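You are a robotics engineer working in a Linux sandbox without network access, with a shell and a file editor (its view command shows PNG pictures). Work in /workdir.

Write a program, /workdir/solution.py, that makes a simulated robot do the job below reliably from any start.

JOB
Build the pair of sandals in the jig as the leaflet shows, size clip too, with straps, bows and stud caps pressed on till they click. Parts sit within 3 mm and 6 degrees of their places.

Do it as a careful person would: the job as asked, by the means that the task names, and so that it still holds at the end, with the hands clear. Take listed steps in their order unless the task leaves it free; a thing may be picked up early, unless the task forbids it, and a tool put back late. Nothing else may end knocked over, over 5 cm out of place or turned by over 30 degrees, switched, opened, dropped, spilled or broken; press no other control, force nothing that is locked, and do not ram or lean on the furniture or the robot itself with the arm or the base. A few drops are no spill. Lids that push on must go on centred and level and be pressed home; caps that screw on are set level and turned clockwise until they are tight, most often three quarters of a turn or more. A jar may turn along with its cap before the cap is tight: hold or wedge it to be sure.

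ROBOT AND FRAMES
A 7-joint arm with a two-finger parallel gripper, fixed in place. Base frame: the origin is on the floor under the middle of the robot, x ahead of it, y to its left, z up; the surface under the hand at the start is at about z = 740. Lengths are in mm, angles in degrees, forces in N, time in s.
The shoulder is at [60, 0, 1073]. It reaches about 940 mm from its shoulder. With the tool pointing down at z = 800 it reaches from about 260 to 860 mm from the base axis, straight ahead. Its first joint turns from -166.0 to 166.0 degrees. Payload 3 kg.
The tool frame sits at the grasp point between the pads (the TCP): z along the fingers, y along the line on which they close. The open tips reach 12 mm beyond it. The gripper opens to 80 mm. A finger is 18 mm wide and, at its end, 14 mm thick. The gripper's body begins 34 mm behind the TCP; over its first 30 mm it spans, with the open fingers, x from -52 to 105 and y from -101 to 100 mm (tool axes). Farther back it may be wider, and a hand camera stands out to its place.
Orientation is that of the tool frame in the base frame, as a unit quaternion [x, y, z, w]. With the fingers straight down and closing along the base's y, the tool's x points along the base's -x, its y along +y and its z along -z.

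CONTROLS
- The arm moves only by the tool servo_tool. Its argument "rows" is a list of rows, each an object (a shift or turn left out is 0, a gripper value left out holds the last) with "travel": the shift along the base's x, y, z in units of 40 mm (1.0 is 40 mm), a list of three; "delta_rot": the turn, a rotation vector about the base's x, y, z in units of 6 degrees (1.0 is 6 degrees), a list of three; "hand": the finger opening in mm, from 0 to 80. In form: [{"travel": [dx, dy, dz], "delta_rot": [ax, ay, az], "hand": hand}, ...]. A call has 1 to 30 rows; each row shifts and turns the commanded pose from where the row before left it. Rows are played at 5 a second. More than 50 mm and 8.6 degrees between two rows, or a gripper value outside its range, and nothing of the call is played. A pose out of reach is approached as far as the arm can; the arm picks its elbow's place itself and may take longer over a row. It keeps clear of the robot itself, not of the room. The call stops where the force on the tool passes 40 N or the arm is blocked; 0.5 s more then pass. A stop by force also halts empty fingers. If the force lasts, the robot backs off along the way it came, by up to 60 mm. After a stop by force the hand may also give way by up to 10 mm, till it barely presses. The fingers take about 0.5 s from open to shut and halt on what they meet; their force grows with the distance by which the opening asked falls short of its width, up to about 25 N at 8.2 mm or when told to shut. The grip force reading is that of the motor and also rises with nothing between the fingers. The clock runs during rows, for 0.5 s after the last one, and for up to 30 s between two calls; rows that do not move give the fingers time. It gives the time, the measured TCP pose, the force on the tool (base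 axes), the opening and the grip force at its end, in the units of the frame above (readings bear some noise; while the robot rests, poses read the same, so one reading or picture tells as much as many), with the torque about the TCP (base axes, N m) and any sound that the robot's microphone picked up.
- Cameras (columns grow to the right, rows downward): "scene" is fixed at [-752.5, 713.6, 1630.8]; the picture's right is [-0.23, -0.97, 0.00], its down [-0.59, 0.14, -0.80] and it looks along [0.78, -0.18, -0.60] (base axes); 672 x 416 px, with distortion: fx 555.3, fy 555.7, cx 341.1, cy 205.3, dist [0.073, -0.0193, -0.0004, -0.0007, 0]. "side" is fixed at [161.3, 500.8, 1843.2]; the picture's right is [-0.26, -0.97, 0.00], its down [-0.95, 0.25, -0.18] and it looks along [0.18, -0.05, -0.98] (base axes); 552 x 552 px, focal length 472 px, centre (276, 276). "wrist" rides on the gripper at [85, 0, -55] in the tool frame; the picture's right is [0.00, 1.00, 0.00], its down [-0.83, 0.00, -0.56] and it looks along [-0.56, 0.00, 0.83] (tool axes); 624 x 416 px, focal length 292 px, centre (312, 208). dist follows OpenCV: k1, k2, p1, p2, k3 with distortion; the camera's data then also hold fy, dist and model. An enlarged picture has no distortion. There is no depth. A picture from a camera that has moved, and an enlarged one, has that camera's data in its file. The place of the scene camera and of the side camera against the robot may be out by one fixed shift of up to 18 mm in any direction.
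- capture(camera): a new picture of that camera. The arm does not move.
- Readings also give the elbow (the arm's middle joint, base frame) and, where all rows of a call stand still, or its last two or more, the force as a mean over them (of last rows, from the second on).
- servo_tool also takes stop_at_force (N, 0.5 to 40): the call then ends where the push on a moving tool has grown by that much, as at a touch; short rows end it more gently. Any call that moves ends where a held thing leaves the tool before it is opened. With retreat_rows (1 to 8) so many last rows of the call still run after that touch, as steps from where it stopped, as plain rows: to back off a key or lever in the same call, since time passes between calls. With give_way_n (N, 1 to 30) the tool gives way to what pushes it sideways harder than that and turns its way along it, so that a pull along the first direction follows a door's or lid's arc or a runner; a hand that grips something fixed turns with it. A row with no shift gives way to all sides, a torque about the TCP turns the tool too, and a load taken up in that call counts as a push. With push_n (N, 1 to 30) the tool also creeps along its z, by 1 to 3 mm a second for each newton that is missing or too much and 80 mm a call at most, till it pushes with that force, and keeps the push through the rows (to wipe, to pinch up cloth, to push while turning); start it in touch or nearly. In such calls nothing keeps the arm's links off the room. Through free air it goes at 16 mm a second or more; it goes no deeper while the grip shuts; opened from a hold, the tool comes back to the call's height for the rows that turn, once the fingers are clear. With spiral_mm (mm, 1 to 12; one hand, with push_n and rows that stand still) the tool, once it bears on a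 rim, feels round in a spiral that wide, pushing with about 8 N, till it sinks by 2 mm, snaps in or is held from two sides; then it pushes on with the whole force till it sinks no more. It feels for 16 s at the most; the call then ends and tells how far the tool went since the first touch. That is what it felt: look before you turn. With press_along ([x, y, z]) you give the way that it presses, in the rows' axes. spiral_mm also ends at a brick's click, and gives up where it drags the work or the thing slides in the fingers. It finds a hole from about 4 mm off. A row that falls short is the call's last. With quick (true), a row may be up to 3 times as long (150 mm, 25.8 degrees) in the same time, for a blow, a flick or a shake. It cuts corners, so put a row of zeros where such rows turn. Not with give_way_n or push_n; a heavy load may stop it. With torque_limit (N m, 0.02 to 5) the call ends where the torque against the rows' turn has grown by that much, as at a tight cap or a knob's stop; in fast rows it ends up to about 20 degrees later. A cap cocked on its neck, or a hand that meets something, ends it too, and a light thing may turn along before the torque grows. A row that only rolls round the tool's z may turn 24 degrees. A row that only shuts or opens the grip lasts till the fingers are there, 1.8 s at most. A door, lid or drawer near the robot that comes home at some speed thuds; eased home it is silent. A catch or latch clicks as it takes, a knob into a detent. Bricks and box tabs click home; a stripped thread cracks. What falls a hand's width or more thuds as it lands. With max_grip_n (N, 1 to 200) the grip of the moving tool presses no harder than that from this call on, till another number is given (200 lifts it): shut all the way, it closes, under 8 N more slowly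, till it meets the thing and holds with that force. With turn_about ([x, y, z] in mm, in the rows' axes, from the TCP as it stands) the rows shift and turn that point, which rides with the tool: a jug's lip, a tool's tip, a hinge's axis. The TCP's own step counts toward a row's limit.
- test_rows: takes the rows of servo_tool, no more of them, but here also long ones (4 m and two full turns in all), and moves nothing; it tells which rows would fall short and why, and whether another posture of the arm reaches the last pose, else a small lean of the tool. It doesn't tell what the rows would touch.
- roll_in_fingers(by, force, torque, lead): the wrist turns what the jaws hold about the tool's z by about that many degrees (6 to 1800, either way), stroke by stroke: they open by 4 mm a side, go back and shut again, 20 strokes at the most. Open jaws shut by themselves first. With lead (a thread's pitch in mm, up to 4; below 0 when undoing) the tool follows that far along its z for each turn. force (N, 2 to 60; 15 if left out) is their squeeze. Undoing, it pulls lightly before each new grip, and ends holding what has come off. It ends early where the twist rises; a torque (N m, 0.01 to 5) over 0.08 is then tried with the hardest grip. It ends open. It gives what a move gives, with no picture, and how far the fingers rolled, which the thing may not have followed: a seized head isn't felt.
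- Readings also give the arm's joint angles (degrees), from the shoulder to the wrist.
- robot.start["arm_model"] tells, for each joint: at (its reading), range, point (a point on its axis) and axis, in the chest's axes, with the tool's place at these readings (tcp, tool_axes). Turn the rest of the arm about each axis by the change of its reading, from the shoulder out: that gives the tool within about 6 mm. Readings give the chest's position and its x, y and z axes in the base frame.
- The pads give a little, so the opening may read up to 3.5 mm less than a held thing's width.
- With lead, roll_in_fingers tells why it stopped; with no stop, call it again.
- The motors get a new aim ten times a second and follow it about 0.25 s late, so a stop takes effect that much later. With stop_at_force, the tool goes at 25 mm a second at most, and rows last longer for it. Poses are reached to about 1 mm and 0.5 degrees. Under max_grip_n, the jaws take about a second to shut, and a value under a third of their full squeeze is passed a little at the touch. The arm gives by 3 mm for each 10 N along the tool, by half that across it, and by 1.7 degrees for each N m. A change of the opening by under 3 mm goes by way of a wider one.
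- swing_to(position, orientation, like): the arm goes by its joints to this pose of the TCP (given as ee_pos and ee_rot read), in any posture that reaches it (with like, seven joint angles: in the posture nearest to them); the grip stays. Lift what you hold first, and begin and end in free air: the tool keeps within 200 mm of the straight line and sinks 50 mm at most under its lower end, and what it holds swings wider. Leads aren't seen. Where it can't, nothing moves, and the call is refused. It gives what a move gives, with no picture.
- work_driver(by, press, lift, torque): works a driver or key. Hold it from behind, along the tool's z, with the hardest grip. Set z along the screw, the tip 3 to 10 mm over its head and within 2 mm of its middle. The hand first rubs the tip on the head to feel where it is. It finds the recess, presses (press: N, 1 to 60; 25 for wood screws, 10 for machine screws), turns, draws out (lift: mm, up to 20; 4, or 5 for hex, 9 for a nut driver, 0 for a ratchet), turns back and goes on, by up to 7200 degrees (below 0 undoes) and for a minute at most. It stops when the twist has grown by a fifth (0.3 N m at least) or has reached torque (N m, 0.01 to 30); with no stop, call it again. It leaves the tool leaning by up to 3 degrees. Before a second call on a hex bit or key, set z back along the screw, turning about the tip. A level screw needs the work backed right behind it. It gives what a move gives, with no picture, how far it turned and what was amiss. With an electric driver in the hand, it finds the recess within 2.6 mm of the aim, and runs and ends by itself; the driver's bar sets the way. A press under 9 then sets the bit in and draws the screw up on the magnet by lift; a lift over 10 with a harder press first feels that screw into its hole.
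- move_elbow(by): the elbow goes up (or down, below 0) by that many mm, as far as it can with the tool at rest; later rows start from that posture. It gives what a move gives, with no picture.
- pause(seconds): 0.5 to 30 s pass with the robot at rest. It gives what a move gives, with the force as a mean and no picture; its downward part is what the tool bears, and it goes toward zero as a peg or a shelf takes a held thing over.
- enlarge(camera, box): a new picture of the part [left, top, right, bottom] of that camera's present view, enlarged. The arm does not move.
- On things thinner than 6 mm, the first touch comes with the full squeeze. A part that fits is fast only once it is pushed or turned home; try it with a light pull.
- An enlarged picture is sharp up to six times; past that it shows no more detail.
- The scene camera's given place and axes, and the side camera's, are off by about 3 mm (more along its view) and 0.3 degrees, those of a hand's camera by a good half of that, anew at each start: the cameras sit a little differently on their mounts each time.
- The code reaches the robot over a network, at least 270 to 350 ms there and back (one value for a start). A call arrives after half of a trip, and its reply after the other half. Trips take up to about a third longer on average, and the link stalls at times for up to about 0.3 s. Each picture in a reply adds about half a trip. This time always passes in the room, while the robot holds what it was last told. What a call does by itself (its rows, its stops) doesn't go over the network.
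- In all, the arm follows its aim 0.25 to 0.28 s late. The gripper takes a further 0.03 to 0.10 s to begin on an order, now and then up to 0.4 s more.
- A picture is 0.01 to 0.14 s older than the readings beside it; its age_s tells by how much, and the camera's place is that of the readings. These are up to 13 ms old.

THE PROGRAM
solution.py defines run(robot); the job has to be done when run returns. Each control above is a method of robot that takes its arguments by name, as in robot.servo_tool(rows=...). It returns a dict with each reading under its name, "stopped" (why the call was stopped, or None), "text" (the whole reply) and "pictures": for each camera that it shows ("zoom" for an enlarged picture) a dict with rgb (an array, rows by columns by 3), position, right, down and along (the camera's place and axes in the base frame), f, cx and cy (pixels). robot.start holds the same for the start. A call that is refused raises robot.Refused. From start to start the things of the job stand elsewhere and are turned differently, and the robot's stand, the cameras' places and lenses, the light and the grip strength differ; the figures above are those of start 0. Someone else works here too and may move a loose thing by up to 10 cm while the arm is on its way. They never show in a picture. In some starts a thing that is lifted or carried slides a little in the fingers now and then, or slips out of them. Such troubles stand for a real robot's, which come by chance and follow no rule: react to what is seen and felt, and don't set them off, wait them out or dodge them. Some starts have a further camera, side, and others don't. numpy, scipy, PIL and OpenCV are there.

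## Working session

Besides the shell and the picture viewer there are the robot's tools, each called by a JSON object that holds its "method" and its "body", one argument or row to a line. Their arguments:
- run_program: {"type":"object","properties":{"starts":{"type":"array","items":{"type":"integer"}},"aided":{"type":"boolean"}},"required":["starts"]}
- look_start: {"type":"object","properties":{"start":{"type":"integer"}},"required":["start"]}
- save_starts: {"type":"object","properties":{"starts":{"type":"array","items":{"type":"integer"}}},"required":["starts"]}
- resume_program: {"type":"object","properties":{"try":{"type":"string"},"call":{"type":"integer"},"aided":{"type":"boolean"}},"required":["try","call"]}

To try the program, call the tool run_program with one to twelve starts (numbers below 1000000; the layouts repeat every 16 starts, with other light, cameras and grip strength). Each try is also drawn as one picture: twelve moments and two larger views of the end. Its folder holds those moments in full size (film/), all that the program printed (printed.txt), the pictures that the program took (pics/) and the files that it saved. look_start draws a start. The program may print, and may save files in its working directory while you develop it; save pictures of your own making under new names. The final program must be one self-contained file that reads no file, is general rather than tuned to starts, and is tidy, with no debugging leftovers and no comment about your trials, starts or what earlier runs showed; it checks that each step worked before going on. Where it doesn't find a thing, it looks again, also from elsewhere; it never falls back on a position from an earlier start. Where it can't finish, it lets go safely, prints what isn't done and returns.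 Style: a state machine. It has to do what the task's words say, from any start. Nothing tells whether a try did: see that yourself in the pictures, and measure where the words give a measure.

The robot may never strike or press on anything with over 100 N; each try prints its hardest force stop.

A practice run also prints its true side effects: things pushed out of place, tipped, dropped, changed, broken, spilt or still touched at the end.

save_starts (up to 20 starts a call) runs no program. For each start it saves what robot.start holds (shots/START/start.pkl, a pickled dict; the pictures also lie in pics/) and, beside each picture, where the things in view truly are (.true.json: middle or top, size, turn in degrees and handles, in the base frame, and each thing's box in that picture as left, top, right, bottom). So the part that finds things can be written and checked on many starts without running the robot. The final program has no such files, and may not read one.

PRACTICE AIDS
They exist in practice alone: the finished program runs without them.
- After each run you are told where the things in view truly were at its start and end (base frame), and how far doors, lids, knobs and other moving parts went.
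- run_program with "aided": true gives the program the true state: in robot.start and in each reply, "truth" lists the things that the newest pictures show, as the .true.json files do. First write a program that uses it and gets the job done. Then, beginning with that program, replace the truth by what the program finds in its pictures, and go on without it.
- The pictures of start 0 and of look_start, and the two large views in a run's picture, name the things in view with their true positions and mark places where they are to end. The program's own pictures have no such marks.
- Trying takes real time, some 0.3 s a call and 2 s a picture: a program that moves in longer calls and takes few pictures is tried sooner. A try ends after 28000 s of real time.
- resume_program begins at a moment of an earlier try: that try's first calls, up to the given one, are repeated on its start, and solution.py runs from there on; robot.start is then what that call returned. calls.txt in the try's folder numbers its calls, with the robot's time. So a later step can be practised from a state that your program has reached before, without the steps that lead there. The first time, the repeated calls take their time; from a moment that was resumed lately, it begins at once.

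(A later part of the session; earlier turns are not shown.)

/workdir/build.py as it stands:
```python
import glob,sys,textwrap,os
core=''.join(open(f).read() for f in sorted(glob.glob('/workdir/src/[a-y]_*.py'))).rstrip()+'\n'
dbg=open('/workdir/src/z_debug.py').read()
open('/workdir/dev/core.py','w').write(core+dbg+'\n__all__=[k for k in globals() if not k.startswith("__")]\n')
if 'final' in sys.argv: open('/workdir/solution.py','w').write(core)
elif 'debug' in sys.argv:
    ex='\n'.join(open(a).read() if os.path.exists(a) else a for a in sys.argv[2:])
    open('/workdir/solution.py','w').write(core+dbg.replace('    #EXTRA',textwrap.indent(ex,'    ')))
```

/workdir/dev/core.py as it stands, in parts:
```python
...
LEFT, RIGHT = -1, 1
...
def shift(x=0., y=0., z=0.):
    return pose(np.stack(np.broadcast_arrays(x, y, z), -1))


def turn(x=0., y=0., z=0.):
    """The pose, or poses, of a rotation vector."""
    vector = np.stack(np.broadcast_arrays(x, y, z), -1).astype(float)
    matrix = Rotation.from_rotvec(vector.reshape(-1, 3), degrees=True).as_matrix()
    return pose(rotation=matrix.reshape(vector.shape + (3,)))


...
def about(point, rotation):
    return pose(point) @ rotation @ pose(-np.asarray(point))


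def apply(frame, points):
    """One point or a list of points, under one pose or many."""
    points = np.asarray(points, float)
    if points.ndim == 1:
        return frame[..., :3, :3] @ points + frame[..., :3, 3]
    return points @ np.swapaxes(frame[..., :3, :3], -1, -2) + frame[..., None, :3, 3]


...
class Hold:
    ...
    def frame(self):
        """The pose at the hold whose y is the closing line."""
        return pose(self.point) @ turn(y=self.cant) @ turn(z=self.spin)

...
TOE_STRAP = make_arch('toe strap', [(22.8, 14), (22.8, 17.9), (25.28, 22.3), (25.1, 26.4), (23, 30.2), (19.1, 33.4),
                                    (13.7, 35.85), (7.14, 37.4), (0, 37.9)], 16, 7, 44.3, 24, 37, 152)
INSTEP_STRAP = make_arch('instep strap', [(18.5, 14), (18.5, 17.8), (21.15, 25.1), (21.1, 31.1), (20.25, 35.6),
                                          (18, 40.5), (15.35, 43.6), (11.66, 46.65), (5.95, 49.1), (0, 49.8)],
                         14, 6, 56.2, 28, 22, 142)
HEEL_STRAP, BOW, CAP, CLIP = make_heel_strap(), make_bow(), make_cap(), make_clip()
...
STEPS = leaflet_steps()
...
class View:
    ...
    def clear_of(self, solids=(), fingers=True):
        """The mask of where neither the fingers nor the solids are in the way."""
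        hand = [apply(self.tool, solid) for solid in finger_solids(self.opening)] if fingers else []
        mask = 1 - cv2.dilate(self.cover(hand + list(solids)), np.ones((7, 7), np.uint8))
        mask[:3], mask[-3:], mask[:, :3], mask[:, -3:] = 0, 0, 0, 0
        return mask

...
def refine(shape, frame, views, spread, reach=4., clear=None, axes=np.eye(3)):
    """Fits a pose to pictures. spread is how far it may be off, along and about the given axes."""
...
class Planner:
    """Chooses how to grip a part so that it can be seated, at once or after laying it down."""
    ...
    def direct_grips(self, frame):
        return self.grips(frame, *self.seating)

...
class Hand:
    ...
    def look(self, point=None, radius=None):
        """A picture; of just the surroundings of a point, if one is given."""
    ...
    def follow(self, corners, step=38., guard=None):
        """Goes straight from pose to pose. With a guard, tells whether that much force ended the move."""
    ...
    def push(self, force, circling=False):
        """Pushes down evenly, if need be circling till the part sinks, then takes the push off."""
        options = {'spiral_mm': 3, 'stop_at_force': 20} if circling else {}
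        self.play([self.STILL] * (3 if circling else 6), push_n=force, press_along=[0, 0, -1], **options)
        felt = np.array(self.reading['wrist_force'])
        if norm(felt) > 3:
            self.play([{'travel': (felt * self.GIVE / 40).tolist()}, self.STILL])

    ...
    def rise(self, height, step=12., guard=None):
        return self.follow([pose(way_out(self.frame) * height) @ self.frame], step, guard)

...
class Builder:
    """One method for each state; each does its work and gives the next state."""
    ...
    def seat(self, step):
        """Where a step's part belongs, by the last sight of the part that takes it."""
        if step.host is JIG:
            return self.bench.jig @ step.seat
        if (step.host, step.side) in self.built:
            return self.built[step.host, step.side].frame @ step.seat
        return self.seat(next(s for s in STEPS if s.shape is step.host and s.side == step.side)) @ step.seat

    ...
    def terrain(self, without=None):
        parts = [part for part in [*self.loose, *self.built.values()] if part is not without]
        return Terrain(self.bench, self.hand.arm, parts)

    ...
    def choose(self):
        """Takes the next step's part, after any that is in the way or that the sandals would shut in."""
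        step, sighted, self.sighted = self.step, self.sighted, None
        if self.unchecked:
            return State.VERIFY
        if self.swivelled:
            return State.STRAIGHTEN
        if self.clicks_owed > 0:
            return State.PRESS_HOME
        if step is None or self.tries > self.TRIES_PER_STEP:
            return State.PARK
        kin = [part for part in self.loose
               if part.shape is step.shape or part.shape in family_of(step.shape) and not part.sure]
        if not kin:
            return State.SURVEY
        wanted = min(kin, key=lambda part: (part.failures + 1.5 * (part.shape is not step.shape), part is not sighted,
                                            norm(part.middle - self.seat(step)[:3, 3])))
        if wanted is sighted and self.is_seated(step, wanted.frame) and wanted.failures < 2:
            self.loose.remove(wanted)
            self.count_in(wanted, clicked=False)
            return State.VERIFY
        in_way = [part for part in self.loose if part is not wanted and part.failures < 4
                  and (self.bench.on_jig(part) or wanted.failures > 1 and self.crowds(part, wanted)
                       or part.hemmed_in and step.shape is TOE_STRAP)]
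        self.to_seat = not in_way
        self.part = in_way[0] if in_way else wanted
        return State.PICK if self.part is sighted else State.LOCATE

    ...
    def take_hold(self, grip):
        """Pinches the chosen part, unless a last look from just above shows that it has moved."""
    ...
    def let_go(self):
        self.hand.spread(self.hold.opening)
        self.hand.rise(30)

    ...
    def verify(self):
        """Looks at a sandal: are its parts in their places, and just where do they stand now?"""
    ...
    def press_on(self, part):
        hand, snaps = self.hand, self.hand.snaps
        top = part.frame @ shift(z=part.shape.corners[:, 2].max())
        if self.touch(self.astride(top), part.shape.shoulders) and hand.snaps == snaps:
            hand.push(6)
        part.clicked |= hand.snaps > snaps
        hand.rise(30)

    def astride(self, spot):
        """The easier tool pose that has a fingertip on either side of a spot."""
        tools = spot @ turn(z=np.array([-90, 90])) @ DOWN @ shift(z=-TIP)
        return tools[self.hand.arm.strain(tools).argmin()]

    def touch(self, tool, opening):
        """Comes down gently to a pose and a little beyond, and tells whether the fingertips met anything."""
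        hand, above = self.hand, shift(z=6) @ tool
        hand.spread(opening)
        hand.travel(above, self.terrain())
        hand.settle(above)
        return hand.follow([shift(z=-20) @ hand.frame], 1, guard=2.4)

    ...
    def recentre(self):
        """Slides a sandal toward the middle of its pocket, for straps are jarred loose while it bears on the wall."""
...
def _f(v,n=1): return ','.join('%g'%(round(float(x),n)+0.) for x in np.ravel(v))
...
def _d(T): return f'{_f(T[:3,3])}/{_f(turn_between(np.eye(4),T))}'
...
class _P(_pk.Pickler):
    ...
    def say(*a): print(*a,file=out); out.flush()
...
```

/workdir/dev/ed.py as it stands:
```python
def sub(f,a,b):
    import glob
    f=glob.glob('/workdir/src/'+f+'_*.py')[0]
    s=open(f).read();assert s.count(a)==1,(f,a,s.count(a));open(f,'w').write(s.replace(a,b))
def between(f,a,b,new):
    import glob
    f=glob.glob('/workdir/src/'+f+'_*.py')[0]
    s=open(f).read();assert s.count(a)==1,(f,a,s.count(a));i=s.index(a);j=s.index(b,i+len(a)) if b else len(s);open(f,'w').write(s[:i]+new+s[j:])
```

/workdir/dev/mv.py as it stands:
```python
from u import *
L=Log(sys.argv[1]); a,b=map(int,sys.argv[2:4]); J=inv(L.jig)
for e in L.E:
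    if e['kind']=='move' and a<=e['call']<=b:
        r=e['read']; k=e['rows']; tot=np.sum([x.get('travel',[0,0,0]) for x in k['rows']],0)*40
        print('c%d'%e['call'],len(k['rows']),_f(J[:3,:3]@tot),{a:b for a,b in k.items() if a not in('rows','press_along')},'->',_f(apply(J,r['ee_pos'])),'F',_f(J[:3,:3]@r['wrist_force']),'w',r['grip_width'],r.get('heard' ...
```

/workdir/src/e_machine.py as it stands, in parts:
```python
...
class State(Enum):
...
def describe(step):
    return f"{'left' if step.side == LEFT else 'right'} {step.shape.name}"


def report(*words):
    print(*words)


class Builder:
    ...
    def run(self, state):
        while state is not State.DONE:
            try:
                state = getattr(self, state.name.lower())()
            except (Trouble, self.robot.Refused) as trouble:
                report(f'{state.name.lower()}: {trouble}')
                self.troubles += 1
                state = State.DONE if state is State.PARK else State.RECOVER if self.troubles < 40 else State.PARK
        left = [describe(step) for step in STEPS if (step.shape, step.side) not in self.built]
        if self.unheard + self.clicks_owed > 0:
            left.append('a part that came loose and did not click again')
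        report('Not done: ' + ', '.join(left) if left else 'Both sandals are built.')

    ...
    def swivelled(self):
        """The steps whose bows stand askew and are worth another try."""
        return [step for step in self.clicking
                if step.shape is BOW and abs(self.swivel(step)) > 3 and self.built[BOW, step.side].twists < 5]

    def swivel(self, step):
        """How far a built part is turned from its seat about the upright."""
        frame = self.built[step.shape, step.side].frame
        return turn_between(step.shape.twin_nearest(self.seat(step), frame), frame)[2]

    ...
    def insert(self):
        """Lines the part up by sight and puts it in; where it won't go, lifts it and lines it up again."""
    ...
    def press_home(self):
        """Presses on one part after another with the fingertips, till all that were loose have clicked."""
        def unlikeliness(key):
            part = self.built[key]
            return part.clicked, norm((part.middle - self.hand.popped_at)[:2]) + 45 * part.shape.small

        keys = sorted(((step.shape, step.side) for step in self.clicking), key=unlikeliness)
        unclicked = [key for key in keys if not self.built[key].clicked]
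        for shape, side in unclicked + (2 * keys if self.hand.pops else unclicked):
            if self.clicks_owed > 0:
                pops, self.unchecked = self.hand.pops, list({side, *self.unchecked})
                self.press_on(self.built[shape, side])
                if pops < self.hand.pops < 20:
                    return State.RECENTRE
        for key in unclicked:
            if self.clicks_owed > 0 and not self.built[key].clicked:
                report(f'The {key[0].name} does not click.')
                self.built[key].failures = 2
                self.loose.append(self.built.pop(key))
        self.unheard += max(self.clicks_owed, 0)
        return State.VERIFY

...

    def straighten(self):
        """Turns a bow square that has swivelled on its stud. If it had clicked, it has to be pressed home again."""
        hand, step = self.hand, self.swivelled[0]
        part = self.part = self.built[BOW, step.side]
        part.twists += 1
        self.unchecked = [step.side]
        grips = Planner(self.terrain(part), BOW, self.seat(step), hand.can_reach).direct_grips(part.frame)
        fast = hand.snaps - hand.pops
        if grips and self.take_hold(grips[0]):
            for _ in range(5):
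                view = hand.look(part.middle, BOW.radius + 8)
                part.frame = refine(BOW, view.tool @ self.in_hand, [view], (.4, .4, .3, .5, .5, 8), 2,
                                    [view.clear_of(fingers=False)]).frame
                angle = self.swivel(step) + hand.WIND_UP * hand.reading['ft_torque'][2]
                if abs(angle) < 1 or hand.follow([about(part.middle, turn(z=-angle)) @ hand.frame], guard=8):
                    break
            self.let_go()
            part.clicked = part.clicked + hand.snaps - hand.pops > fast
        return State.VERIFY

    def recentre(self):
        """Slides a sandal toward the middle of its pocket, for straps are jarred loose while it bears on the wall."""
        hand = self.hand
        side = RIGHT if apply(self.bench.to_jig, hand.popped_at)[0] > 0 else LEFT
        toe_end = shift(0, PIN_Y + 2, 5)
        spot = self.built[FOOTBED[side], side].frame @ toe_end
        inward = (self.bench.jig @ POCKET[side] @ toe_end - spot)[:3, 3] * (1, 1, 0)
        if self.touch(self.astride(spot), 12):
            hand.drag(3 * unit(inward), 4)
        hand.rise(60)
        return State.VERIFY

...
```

```bash
cd /workdir/dev; python3 mv.py 039_start74 802 808 | cut -c1-150;  python3 mv.py 039_start74 820 832 | cut -c1-150; python3 mv.py 039_start74 841 846 | cut -c1-150; sed -n '824p;828p' ../runs/039_start74/calls.txt | cut -c1-300; grep -h -o "'heard': '[a-z, ]*'" ../runs/0[23]*/out.txt | sort | uniq -c
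```

```text
c802 3 0,0,0 {} -> -47.7,34.2,75.2 F -1.3,0.4,0.5 w 30.8   M 0,0,0.01 t 1444.5
c804 3 0,0,0 {'stop_at_force': 8} -> -47.9,34.1,75.1 F -1.3,0.6,1.8 w 30.8   M 0.04,-0.02,0.01 t 1446.4
c806 2 0,0,0 {} -> -46.8,33.4,74 F 0.1,0.4,-2 w 41.9   M 0.01,-0.01,0.01 t 1448.1
c807 4 0.1,0,30 {} -> -45.8,32.8,104.9 F 0.4,1.1,0.5 w 41.9   M 0,0,0 t 1449.7
c808 7 -7.7,-106.7,92.1 {} -> -51.8,-73.6,196.8 F 0.6,0.3,-0.8 w 41.9   M -0.03,0.01,0.01 t 1452.0
c820 3 0,0,0 {} -> -47.6,33.2,75.9 F 0.4,-0.3,0.4 w 31.1   M -0.02,0.04,-0.02 t 1471.0
c822 2 0,0,0 {'stop_at_force': 8} -> -46.7,33.5,76.1 F 2.3,-0.7,0.2 w 31.1   M -0.04,-0.11,0.54 t 1472.7
c824 2 0,0,0 {'stop_at_force': 8} -> -47.3,33.6,76.2 F 3.1,0.4,-0.4 w 31.1 pop  M -0.02,-0.16,0.82 t 1474.5
c826 2 0,0,0 {'stop_at_force': 8} -> -47.5,33.9,76 F 4.5,-0.8,1.6 w 31.2   M -0.05,-0.18,1.01 t 1476.2
c828 2 0,0,0 {'stop_at_force': 8} -> -48.8,33.9,76.2 F 1.5,2.1,1.8 w 32.0 pop, snap  M 0.01,0.03,-0.02 t 1477.9
c830 2 0,0,0 {'stop_at_force': 8} -> -48.9,33.7,76.2 F -2,2,3.1 w 32.0   M -0.01,0.01,-0.25 t 1479.6
c831 2 0,0,0 {} -> -47.4,33.4,75.5 F -0.1,0,0.3 w 42.2   M 0,0,-0.04 t 1481.0
c832 4 0.1,0,30 {} -> -47.6,32.8,104.4 F -0.8,-0.4,-0.1 w 42.2   M 0.01,0,0.03 t 1482.7
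c841 2 2.8,0,0 {} -> -49.3,33.2,92.4 F -0.8,0.8,0.2 w 0.4   M -0.01,-0.01,0.02 t 1497.8
c842 2 0,0,0 {} -> -49,33.3,92.5 F 0,-0.4,-0.4 w 0.4   M -0.02,-0.01,-0.02 t 1499.0
c843 21 0,0,-20 {'stop_at_force': 2.4} -> -49.1,33.5,86.5 F -0.9,-0.1,0.5 w 0.4  STOP M -0.04,0.01,0 t 1501.3
c844 6 0,0,0 {'push_n': 6} -> -49.2,33.7,86.5 F 0.6,-2.6,6 w 0.4   M -0.08,-0.02,0.01 t 1503.3
c845 2 0.1,-0.4,2.4 {} -> -49,32.2,86.5 F 0.3,0.7,-0.3 w 0.4   M 0,0.01,-0.03 t 1504.5
c846 4 0.1,0,30 {} -> -49.8,33.1,115.8 F -0.4,0.2,-0.1 w 0.4   M 0.01,0.02,0.01 t 1506.1
824 1474.5 s servo_tool
828 1477.9 s servo_tool
     34 'heard': 'pop'
      3 'heard': 'pop, pop'
      2 'heard': 'pop, snap'
      1 'heard': 'snap, pop'
      5 'heard': 'thud'
      1 'heard': 'thud, thud'
```

```bash
cd /workdir && cat > /tmp/x.py <<'EOF'
RESUME=('039_start74',837)
def EXPERIMENT(b,robot):
    h=b.hand; toe=b.built[TOE_STRAP,LEFT]
    b.recentre(); b.unchecked=[LEFT]; b.verify(); say('toe',_d(inv(b.seat(STEPS[6]))@toe.frame))
    b.press_on(toe)
    for f in (9,12,16):
        if b.clicks_owed>0:
            top=toe.frame@shift(z=44.3); b.touch(b.astride(top),37); h.push(f); say(f,h.snaps,h.pops); h.rise(30)
    b.unchecked=[LEFT]; b.verify()
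EOF
python3 build.py debug /tmp/x.py; grep "seen foot" runs/039_start74/out.txt | cut -c1-60
```

```text
  seen footR 0.81 0.4,1.1,-0.5/-0.1,0.1,0.8 | bow 0.77 0,0.1
  seen footR 0.79 0.7,0.6,-0.7/-0.2,0.1,1.2 | bow 0.79 0.3,0
  seen footR 0.80 0.6,0.8,-0.3/-0.1,0.1,1.2 | bow 0.80 0,0.2
  seen footL 0.86 0.7,-0.9,0.2/0,0,0.8 | bow 0.66 0,-0.1,0.2
  seen footL 0.81 -0.2,-1.3,0.2/-0.1,0.1,1.6 | bow 0.68 0.1,
  seen footR 0.81 0.4,0.8,-0.3/-0.1,0.1,0.9 | bow 0.79 0,0.2
  seen footL 0.78 -0.3,0,0.1/0,0,1.9 | heel 0.76 -0.1,0,0.4/
```

{"method": "resume_program", "body": {
  "try": "039_start74",
  "call": 837,
  "aided": true
}}

```text
start 74: the program ran to its end; ended at 1579 s after 45 calls; force stops 0; side effects: none; picture: runs/040_start74/film.png
truly, at the start (base frame, mm): rubber outsole middle [416.0, 359.0, 772.0], turned -40.0 degrees; cork midsole middle [102.0, 667.0, 766.0], turned -57.0 degrees; pink footbed middle [553.0, 243.0, 762.0], turned -40.0 degrees; rubber outsole middle [151.0, 591.0, 772.0], turned -57.0 degrees; cork midsole middle [484.0, 301.0, 766.0], turned -40.0 degrees; pink footbed middle [53.0, 742.0, 762.0], turned -57.0 degrees; size clip middle [266.0, 448.0, 747.0], turned -125.0 degrees; heel strap middle [269.0, 794.0, 756.0], turned -30.0 degrees; instep strap middle [235.0, 769.0, 774.0], turned -45.0 degrees; toe strap middle [353.0, 744.0, 762.0], turned 165.0 degrees; pink bow middle [294.0, 409.0, 745.0], turned 51.0 degrees; gold stud cap middle [214.0, 447.0, 746.0], turned 12.0 degrees; heel strap middle [677.0, 497.0, 748.0], turned 16.0 degrees; instep strap middle [619.0, 402.0, 774.0], turned -45.0 degrees; toe strap middle [737.0, 475.0, 762.0], turned -146.0 degrees; pink bow middle [530.0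, 579.0, 745.0], turned 44.0 degrees
truly, at the end (base frame, mm): rubber outsole middle [333.0, 571.0, 764.0], turned -44.0 degrees; cork midsole middle [333.0, 571.0, 765.0], turned -44.0 degrees; pink footbed middle [334.0, 571.0, 773.0], turned -44.0 degrees; rubber outsole middle [402.0, 504.0, 764.0], turned -44.0 degrees; cork midsole middle [402.0, 504.0, 765.0], turned -44.0 degrees; pink footbed middle [402.0, 504.0, 773.0], turned -44.0 degrees; size clip middle [266.0, 448.0, 747.0], turned -125.0 degrees; heel strap middle [295.0, 532.0, 788.0], turned -44.0 degrees; instep strap middle [332.0, 570.0, 790.0], turned 136.0 degrees; toe strap middle [358.0, 596.0, 784.0], turned 135.0 degrees; pink bow middle [427.0, 529.0, 808.0], turned 134.0 degrees; gold stud cap middle [214.0, 447.0, 746.0], turned 12.0 degrees; heel strap middle [364.0, 464.0, 788.0], turned -45.0 degrees; instep strap middle [401.0, 502.0, 790.0], turned -44.0 degrees; toe strap middle [427.0, 529.0, 784.0], turned -44.0 degrees; pink bow middle [358.0, 596.0, 808.0], turned 135.0 degrees
```

```bash
cd /workdir && cat runs/040_start74/out.txt | cut -c1-130
```

```text
[c837 v1] RECENTRE
[c844 v1] VERIFY
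  seen footL 0.84 0,-0.8,0.2/-0.1,0,1.4 | bow 0.68 -0.1,-0.2,0.3/0.3,-0.5,-0.1
toe -0.3,-0.3,0.2/-0.2,0.4,-0.4
  press_on toe  0,-2.2,34.6 10-3
9 10 3
12 10 3
    c875 {} F -3.9,-4.8,14.2 w 37.0
16 10 3
[c877 v3] VERIFY
  seen footL 0.81 0.1,-0.1,0.1/-0.1,-0.1,1.1 | bow 0.67 0,-0.3,0.4/0,-0.4,-0.4
end 49s calls 882
```

```bash
cd /workdir && cat > /tmp/x.py <<'EOF'
RESUME=('039_start74',837)
def EXPERIMENT(b,robot):
    h=b.hand
    for sh in (BOW,INSTEP_STRAP,HEEL_STRAP):
        part=b.part=b.built[sh,LEFT]
        g=Planner(b.terrain(part),sh,part.frame,h.can_reach).direct_grips(part.frame)[0]
        if b.take_hold(g):
            T=h.frame; h.rise(5,1); h.look()
            say(sh.name,h.snaps,h.pops,[(t['name'][-9:],t['centre'][2]) for t in N['truth'] if -80<apply(b.bench.to_jig,t['centre'])[0]<0 and t['centre'][2]>755])
            h.follow([T],1,guard=4); b.let_go(); say(h.snaps,h.pops); b.unchecked=[LEFT]; b.verify()
EOF
python3 build.py debug /tmp/x.py
```

```text
(no output)
```

{"method": "resume_program", "body": {
  "try": "039_start74",
  "call": 837,
  "aided": true
}}

```text
start 74: the program ran to its end; ended at 1586 s after 60 calls; force stops 0; side effects: none; picture: runs/041_start74/film.png
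truly, at the start (base frame, mm): rubber outsole middle [416.0, 359.0, 772.0], turned -40.0 degrees; cork midsole middle [102.0, 667.0, 766.0], turned -57.0 degrees; pink footbed middle [553.0, 243.0, 762.0], turned -40.0 degrees; rubber outsole middle [151.0, 591.0, 772.0], turned -57.0 degrees; cork midsole middle [484.0, 301.0, 766.0], turned -40.0 degrees; pink footbed middle [53.0, 742.0, 762.0], turned -57.0 degrees; size clip middle [266.0, 448.0, 747.0], turned -125.0 degrees; heel strap middle [269.0, 794.0, 756.0], turned -30.0 degrees; instep strap middle [235.0, 769.0, 774.0], turned -45.0 degrees; toe strap middle [353.0, 744.0, 762.0], turned 165.0 degrees; pink bow middle [294.0, 409.0, 745.0], turned 51.0 degrees; gold stud cap middle [214.0, 447.0, 746.0], turned 12.0 degrees; heel strap middle [677.0, 497.0, 748.0], turned 16.0 degrees; instep strap middle [619.0, 402.0, 774.0], turned -45.0 degrees; toe strap middle [737.0, 475.0, 762.0], turned -146.0 degrees; pink bow middle [530.0, 579.0, 745.0], turned 44.0 degrees
truly, at the end (base frame, mm): rubber outsole middle [333.0, 571.0, 764.0], turned -44.0 degrees; cork midsole middle [333.0, 571.0, 765.0], turned -44.0 degrees; pink footbed middle [333.0, 571.0, 773.0], turned -44.0 degrees; rubber outsole middle [402.0, 504.0, 764.0], turned -44.0 degrees; cork midsole middle [402.0, 504.0, 765.0], turned -44.0 degrees; pink footbed middle [402.0, 504.0, 773.0], turned -44.0 degrees; size clip middle [266.0, 448.0, 747.0], turned -125.0 degrees; heel strap middle [294.0, 531.0, 788.0], turned -44.0 degrees; instep strap middle [331.0, 570.0, 790.0], turned 136.0 degrees; toe strap middle [357.0, 596.0, 784.0], turned 135.0 degrees; pink bow middle [427.0, 529.0, 808.0], turned 134.0 degrees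; gold stud cap middle [214.0, 447.0, 746.0], turned 12.0 degrees; heel strap middle [364.0, 464.0, 788.0], turned -45.0 degrees; instep strap middle [401.0, 502.0, 790.0], turned -44.0 degrees; toe strap middle [427.0, 529.0, 784.0], turned -44.0 degrees; pink bow middle [357.0, 596.0, 808.0], turned 135.0 degrees
```

```bash
cd /workdir && cat runs/041_start74/out.txt | cut -c1-230
```

```text
bow 10 3 [('r outsole', 765.0), ('k midsole', 768.0), ('k footbed', 777.0), ('eel strap', 791.0), ('tep strap', 794.0), ('toe strap', 788.0), ('pink bow', 812.0)]
10 3
[c852 v3] VERIFY
  seen footL 0.77 -0.8,-0.4,-0.2/-0.1,0,1.3 | bow 0.69 0.1,-0.2,0.3/0.1,-0.6,0
instep strap 10 3 [('r outsole', 764.0), ('k midsole', 769.0), ('k footbed', 778.0), ('eel strap', 792.0), ('tep strap', 795.0), ('toe strap', 789.0), ('pink bow', 813.0)]
10 3
[c872 v7] VERIFY
  seen footL 0.77 -0.4,-1,0/0,0.1,1.3 | bow 0.67 0.1,-0.1,0.2/0.1,-0.4,-0.2
heel strap 10 3 [('r outsole', 765.0), ('k midsole', 770.0), ('k footbed', 778.0), ('eel strap', 792.0), ('tep strap', 795.0), ('toe strap', 789.0), ('pink bow', 813.0)]
10 3
[c892 v11] VERIFY
  seen footL 0.78 -0.6,-0.7,0.1/0,0.1,1.2 | bow 0.68 0,-0.1,0.2/0.1,-0.2,0.1
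end 77s calls 897
```

```bash
cd /workdir && cat > /tmp/x.py <<'EOF'
RESUME=('039_start74',837)
def EXPERIMENT(b,robot):
    h=b.hand; part=b.part=b.built[BOW,LEFT]
    g=Planner(b.terrain(part),BOW,part.frame,h.can_reach).direct_grips(part.frame)[0]
    b.take_hold(g)
    r=robot.enlarge(camera='wrist',box=[200,100,400,300]); say(list(r),r['text'][:400])
    for mode in (0,1,0,1):
        o=[]
        for a in (3,3,3,3,-3,-3,-3,-3,-3,-3,3,3):
            h.follow([about(part.middle,turn(z=a))@h.frame],guard=8); o.append('%.1f %s'%(h.reading['ft_torque'][2],h.reading.get('heard') or ''))
            if mode:
                r=robot.enlarge(camera='wrist',box=[200,100,400,300]); o[-1]+='[E!]'*('snap' in r['text'] or 'pop' in r['text'])
        say(mode,' | '.join(o),h.snaps,h.pops)
    b.let_go()
EOF
python3 build.py debug /tmp/x.py
```

```text
(no output)
```

{"method": "resume_program", "body": {
  "try": "039_start74",
  "call": 837,
  "aided": true
}}

```text
start 74: the program ran to its end; ended at 1577 s after 83 calls; force stops 0; side effects: none; picture: runs/042_start74/film.png
truly, at the start (base frame, mm): rubber outsole middle [416.0, 359.0, 772.0], turned -40.0 degrees; cork midsole middle [102.0, 667.0, 766.0], turned -57.0 degrees; pink footbed middle [553.0, 243.0, 762.0], turned -40.0 degrees; rubber outsole middle [151.0, 591.0, 772.0], turned -57.0 degrees; cork midsole middle [484.0, 301.0, 766.0], turned -40.0 degrees; pink footbed middle [53.0, 742.0, 762.0], turned -57.0 degrees; size clip middle [266.0, 448.0, 747.0], turned -125.0 degrees; heel strap middle [269.0, 794.0, 756.0], turned -30.0 degrees; instep strap middle [235.0, 769.0, 774.0], turned -45.0 degrees; toe strap middle [353.0, 744.0, 762.0], turned 165.0 degrees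; pink bow middle [294.0, 409.0, 745.0], turned 51.0 degrees; gold stud cap middle [214.0, 447.0, 746.0], turned 12.0 degrees; heel strap middle [677.0, 497.0, 748.0], turned 16.0 degrees; instep strap middle [619.0, 402.0, 774.0], turned -45.0 degrees; toe strap middle [737.0, 475.0, 762.0], turned -146.0 degrees; pink bow middle [530.0, 579.0, 745.0], turned 44.0 degrees
truly, at the end (base frame, mm): rubber outsole middle [333.0, 571.0, 764.0], turned -44.0 degrees; cork midsole middle [333.0, 571.0, 765.0], turned -43.0 degrees; pink footbed middle [333.0, 571.0, 773.0], turned -43.0 degrees; rubber outsole middle [402.0, 504.0, 764.0], turned -44.0 degrees; cork midsole middle [402.0, 504.0, 765.0], turned -44.0 degrees; pink footbed middle [402.0, 504.0, 773.0], turned -44.0 degrees; size clip middle [266.0, 448.0, 747.0], turned -125.0 degrees; heel strap middle [295.0, 531.0, 788.0], turned -43.0 degrees; instep strap middle [331.0, 569.0, 790.0], turned 137.0 degrees; toe strap middle [357.0, 596.0, 784.0], turned 136.0 degrees; pink bow middle [427.0, 529.0, 808.0], turned 134.0 degrees; gold stud cap middle [214.0, 447.0, 746.0], turned 12.0 degrees; heel strap middle [364.0, 464.0, 788.0], turned -45.0 degrees; instep strap middle [401.0, 502.0, 790.0], turned -44.0 degrees; toe strap middle [427.0, 529.0, 784.0], turned -44.0 degrees; pink bow middle [357.0, 596.0, 808.0], turned 139.0 degrees
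```

```bash
cd /workdir && grep -v "^    c" runs/042_start74/out.txt | cut -c1-600
```

```text
['stopped', 'text', '2.08 times; it has an f, cx and cy of its own', 'truth', 'pictures'] 2.08 times; it has an f, cx and cy of its own
0 0.1 pop | 0.0  | -0.0  | -0.5 snap | 0.0  | 0.2  | 0.6  | 0.7  | 1.0  | 0.8  | 0.2 pop | 0.0  11 5
1 -0.1  | -0.3  | -0.1  | 0.0 pop | 0.0  | 0.1 snap | 0.4  | 0.8  | 1.0  | 0.0 pop, snap | -0.0  | -0.3  13 7
0 -0.5  | -0.7  | -1.0  | 0.0 pop | 0.0 snap | 0.2  | 0.4  | 0.7  | 1.0  | 1.1  | 0.5  | 0.1  14 8
1 -0.1  | -0.1  | 0.0  | -0.4  | 0.1  | 0.3  | 0.8  | 0.9  | 0.8  | -0.0  | -0.2  | -0.1  14 8
end 150s calls 895
```

```bash
cd /workdir && python3 - <<'EOF'
import sys; sys.path.insert(0,'/workdir/dev')
from ed import *
between('e','    def straighten(self):','    def recentre(self):','''    def straighten(self):
        """Turns a bow square that has swivelled on its stud, and presses it home. It may pop and snap meanwhile."""
        hand, step = self.hand, self.swivelled[0]
        part = self.part = self.built[BOW, step.side]
        part.twists += 1
        self.unchecked = [step.side]
        grips = Planner(self.terrain(part), BOW, self.seat(step), hand.can_reach).direct_grips(part.frame)
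        other_snaps, pops = hand.snaps - part.clicked, hand.pops
        if grips and self.take_hold(grips[0]):
            for _ in range(8):
                view = hand.look(part.middle, BOW.radius + 8)
                part.frame = refine(BOW, view.tool @ self.in_hand, [view], (.4, .4, .3, .5, .5, 8), 3,
                                    [view.clear_of(fingers=False)]).frame
                self.in_hand = inv(view.tool) @ part.frame
                angle = self.swivel(step) + hand.WIND_UP * hand.reading['ft_torque'][2]
                if abs(angle) < 1 or hand.follow([about(part.middle, turn(z=-angle)) @ hand.frame], guard=8):
                    break
            self.let_go()
            self.press_on(part)
            part.clicked = hand.snaps > other_snaps
            hand.snaps, hand.pops = other_snaps + part.clicked, pops
        return State.VERIFY

''')
sub('e','''        for key in unclicked:
            if self.clicks_owed > 0 and not self.built[key].clicked:
                report(f'The {key[0].name} does not click.')
                self.built[key].failures = 2
                self.loose.append(self.built.pop(key))
''','''        for step in self.clicking:
            part = self.built[step.shape, step.side]
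            if self.clicks_owed > 0 and not part.clicked and (part.frame - self.seat(step))[2, 3] > 1:
                report(f'The {describe(step)} stands proud and does not click.')
                part.failures = 2
                self.loose.append(self.built.pop((step.shape, step.side)))
''')
sub('e',"left.append('a part that came loose and did not click again')","left.append('a part sits in its place but was not heard to click')")
EOF
python3 build.py; sed -n '/def press_home/,/def press_on/p' src/e_machine.py; grep -h -B3 "PRESS_HOME" runs/03[2-7]*/out.txt | grep seen | sed 's/.*| //' | awk '{split($3,a,"[,/]"); print $1,a[3]}' | sort | uniq -c | awk '{printf "%s:%s×%s ",$2,$3,$1}'; grep -l "does not click" runs/0[23]*/out.txt
```

```text
    def press_home(self):
        """Presses on one part after another with the fingertips, till all that were loose have clicked."""
        def unlikeliness(key):
            part = self.built[key]
            return part.clicked, norm((part.middle - self.hand.popped_at)[:2]) + 45 * part.shape.small

        keys = sorted(((step.shape, step.side) for step in self.clicking), key=unlikeliness)
        unclicked = [key for key in keys if not self.built[key].clicked]
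        for shape, side in unclicked + (2 * keys if self.hand.pops else unclicked):
            if self.clicks_owed > 0:
                pops, self.unchecked = self.hand.pops, list({side, *self.unchecked})
                self.press_on(self.built[shape, side])
                if pops < self.hand.pops < 20:
                    return State.RECENTRE
        for step in self.clicking:
            part = self.built[step.shape, step.side]
            if self.clicks_owed > 0 and not part.clicked and (part.frame - self.seat(step))[2, 3] > 1:
                report(f'The {describe(step)} stands proud and does not click.')
                part.failures = 2
                self.loose.append(self.built.pop((step.shape, step.side)))
        self.unheard += max(self.clicks_owed, 0)
        return State.VERIFY

    def press_on(self, part):
bow:0.4×4 bow:0.5×6 bow:0.6×14 bow:0.7×4 bow:0.8×2 bow:0.9×1 stud:-0.2×2 stud:0×1 stud:0.6×8 stud:0.7×8 stud:0.8×7 stud:0.9×2 stud:1.1×2 stud:1.3×1 toe:0.4×1 toe:0.9×1 runs/039_start74/out.txt
```

```bash
cd /workdir && python3 - <<'EOF'
import sys; sys.path.insert(0,'/workdir/dev')
from ed import *
sub('e','(part.frame - self.seat(step))[2, 3] > 1:','(part.frame - self.seat(step))[2, 3] > 1.5:')
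sub('e','''            return State.PRESS_HOME
        if step is None''','''            return State.PRESS_HOME
        self.unheard += self.clicks_owed
        if step is None''')
EOF
cat > /tmp/x.py <<'EOF'
RESUME=('037_start74',757)
def EXPERIMENT(b,robot):
    def settle():
        s=State.VERIFY
        while s in (State.VERIFY,State.CHOOSE,State.STRAIGHTEN,State.PRESS_HOME,State.RECENTRE): s=getattr(b,s.name.lower())()
        say('== settled',b.hand.snaps,b.hand.pops,b.clicks_owed,b.unheard,_f([b.swivel(st) for st in STEPS if st.shape is BOW]))
    settle()
    for k,(side,angle) in enumerate(((LEFT,7),(RIGHT,5),(LEFT,-16),(RIGHT,25),(LEFT,-5))):
        old=Builder.swivel; Builder.swivel=lambda s,st:old(s,st)-angle*(st.side==side)
        b.built[BOW,side].twists=0; b.straighten(); Builder.swivel=old
        b.built[BOW,side].twists=0; say('== spoilt',side,angle); settle()
    h=b.hand
    for side in (LEFT,RIGHT):
        part=b.part=b.built[BOW,side]
        if b.take_hold(Planner(b.terrain(part),BOW,part.frame,h.can_reach).direct_grips(part.frame)[0]):
            T=h.frame; h.rise(5,1); h.look()
            say([(t['name'][-7:],t['centre'][2]) for t in N['truth'] if 0<side*apply(b.bench.to_jig,t['centre'])[0]<80 and t['centre'][2]>755])
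            h.follow([T],1,guard=4); b.let_go()
EOF
python3 build.py debug /tmp/x.py
```

```text
(no output)
```

{"method": "resume_program", "body": {
  "try": "037_start74",
  "call": 757,
  "aided": true
}}

```text
start 74: the program ran to its end; ended at 1789 s after 284 calls; force stops 0; side effects: none; picture: runs/043_start74/film.png
truly, at the start (base frame, mm): rubber outsole middle [416.0, 359.0, 772.0], turned -40.0 degrees; cork midsole middle [102.0, 667.0, 766.0], turned -57.0 degrees; pink footbed middle [553.0, 243.0, 762.0], turned -40.0 degrees; rubber outsole middle [151.0, 591.0, 772.0], turned -57.0 degrees; cork midsole middle [484.0, 301.0, 766.0], turned -40.0 degrees; pink footbed middle [53.0, 742.0, 762.0], turned -57.0 degrees; size clip middle [266.0, 448.0, 747.0], turned -125.0 degrees; heel strap middle [269.0, 794.0, 756.0], turned -30.0 degrees; instep strap middle [235.0, 769.0, 774.0], turned -45.0 degrees; toe strap middle [353.0, 744.0, 762.0], turned 165.0 degrees; pink bow middle [294.0, 409.0, 745.0], turned 51.0 degrees; gold stud cap middle [214.0, 447.0, 746.0], turned 12.0 degrees; heel strap middle [677.0, 497.0, 748.0], turned 16.0 degrees; instep strap middle [619.0, 402.0, 774.0], turned -45.0 degrees; toe strap middle [737.0, 475.0, 762.0], turned -146.0 degrees; pink bow middle [530.0, 579.0, 745.0], turned 44.0 degrees
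truly, at the end (base frame, mm): rubber outsole middle [333.0, 571.0, 764.0], turned -44.0 degrees; cork midsole middle [333.0, 571.0, 765.0], turned -43.0 degrees; pink footbed middle [333.0, 571.0, 773.0], turned -43.0 degrees; rubber outsole middle [402.0, 505.0, 764.0], turned -45.0 degrees; cork midsole middle [402.0, 505.0, 765.0], turned -45.0 degrees; pink footbed middle [402.0, 505.0, 773.0], turned -45.0 degrees; size clip middle [266.0, 448.0, 747.0], turned -125.0 degrees; heel strap middle [295.0, 531.0, 788.0], turned -43.0 degrees; instep strap middle [332.0, 569.0, 790.0], turned 137.0 degrees; toe strap middle [357.0, 597.0, 784.0], turned 137.0 degrees; pink bow middle [427.0, 530.0, 808.0], turned 136.0 degrees; gold stud cap middle [214.0, 447.0, 746.0], turned 12.0 degrees; heel strap middle [362.0, 466.0, 788.0], turned -46.0 degrees; instep strap middle [400.0, 504.0, 790.0], turned -45.0 degrees; toe strap middle [427.0, 530.0, 784.0], turned -46.0 degrees; pink bow middle [357.0, 597.0, 808.0], turned 134.0 degrees
Traceback (most recent call last):
  File "solution.py", line 2420, in run
    EXPERIMENT(b,robot) if EXPERIMENT else b.run(State[E[k]['name']])
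    ~~~~~~~~~~^^^^^^^^^
  File "solution.py", line 2402, in EXPERIMENT
    b.built[BOW,side].twists=0; b.straighten(); Builder.swivel=old
                                ~~~~~~~~~~~~^^
  File "solution.py", line 2341, in g
    r=f(s,*a,**k)
  File "solution.py", line 2215, in straighten
    hand, step = self.hand, self.swivelled[0]
                            ~~~~~~~~~~~~~~^^^
IndexError: list index out of range
```

```bash
cd /workdir && grep -v VERIFY runs/043_start74/out.txt | sed 's/seen foot.*|//' | cut -c1-170
```

```text
   bow 0.77 0,0.1,0/0.1,0.2,-12.9
[c762 v3] STRAIGHTEN
  press_on bow -1.3,-0.8,10.4 8-0
   bow 0.80 0,0.2,0/0.3,0.1,-1
== settled 8 0 0 0 0.3,-1
[c786 v8] STRAIGHTEN
    c798 {'heard': 'pop'} F 0,0.7,0.5 w 31.0
  press_on bow -1.2,-2.7,10.4 8-1
== spoilt -1 7
   bow 0.66 0.1,-0.1,0.2/0.4,-0.8,6.4
[c814 v13] STRAIGHTEN
    c824 {'heard': 'pop'} F 0,-0.3,-0.8 w 31.1
  press_on bow 0.9,1.4,10.7 9-1
   bow 0.69 0.1,-0.1,0.2/0.1,-0.6,3.1
[c838 v18] STRAIGHTEN
    c860 {'heard': 'pop, pop'} F 0.8,-1.1,0 w 31.4
  press_on bow -0.3,1.2,11.5 9-2
   bow 0.67 -0.1,-0.1,0.2/0.1,-0.6,0.9
== settled 8 0 0 0 0.9,-1
[c877 v29] STRAIGHTEN
    c888 {'heard': 'pop'} F 0.6,0,-0.5 w 30.9
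  press_on bow -1.1,1.4,10.2 9-1
== spoilt 1 5
   bow 0.79 0,0.2,-0.1/0.8,0.8,4.5
[c902 v34] STRAIGHTEN
    c915 {'heard': 'pop'} F -1,0,0 w 31.1
  press_on bow 2.1,0.6,11.5 9-1
   bow 0.76 0.1,0.2,-0.1/0.6,0.2,2.4
== settled 8 0 0 0 0.9,2.5
[c931 v39] STRAIGHTEN
    c943 {'heard': 'pop'} F -0.4,0.3,0.3 w 30.9
  press_on bow 0.8,1.1,9.7 9-1
== spoilt -1 -16
   bow 0.60 0.1,-0.9,0/-0.5,-0.4,-8.7
[c958 v44] STRAIGHTEN
    c970 {'heard': 'pop'} F 0.5,0.2,1.3 w 32.2
  press_on bow 0.5,1.4,9.2 8-1
   bow 0.71 0.2,-0.2,0.2/0,-0.4,-2.8
== settled 8 0 0 0 -2.8,2.5
[c986 v49] STRAIGHTEN
  press_on bow 0.5,-0.7,10.7 8-0
== spoilt 1 25
   bow 0.55 -0.1,-0.1,-0.1/0.3,0.7,9
[c1012 v54] STRAIGHTEN
  press_on bow 1.1,-1.3,11.5 8-0
   bow 0.77 -0.1,0.2,-0.1/0.2,0.4,2.3
== settled 8 0 0 0 -2.8,2.3
[c1041 v59] STRAIGHTEN
Traceback (most recent call last):
  File "solution.py", line 2420, in run
    EXPERIMENT(b,robot) if EXPERIMENT else b.run(State[E[k]['name']])
    ~~~~~~~~~~^^^^^^^^^
  File "solution.py", line 2402, in EXPERIMENT
    b.built[BOW,side].twists=0; b.straighten(); Builder.swivel=old
                                ~~~~~~~~~~~~^^
  File "solution.py", line 2341, in g
    r=f(s,*a,**k)
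  File "solution.py", line 2215, in straighten
    hand, step = self.hand, self.swivelled[0]
                            ~~~~~~~~~~~~~~^^^
IndexError: list index out of range

end 287s calls 1041
```

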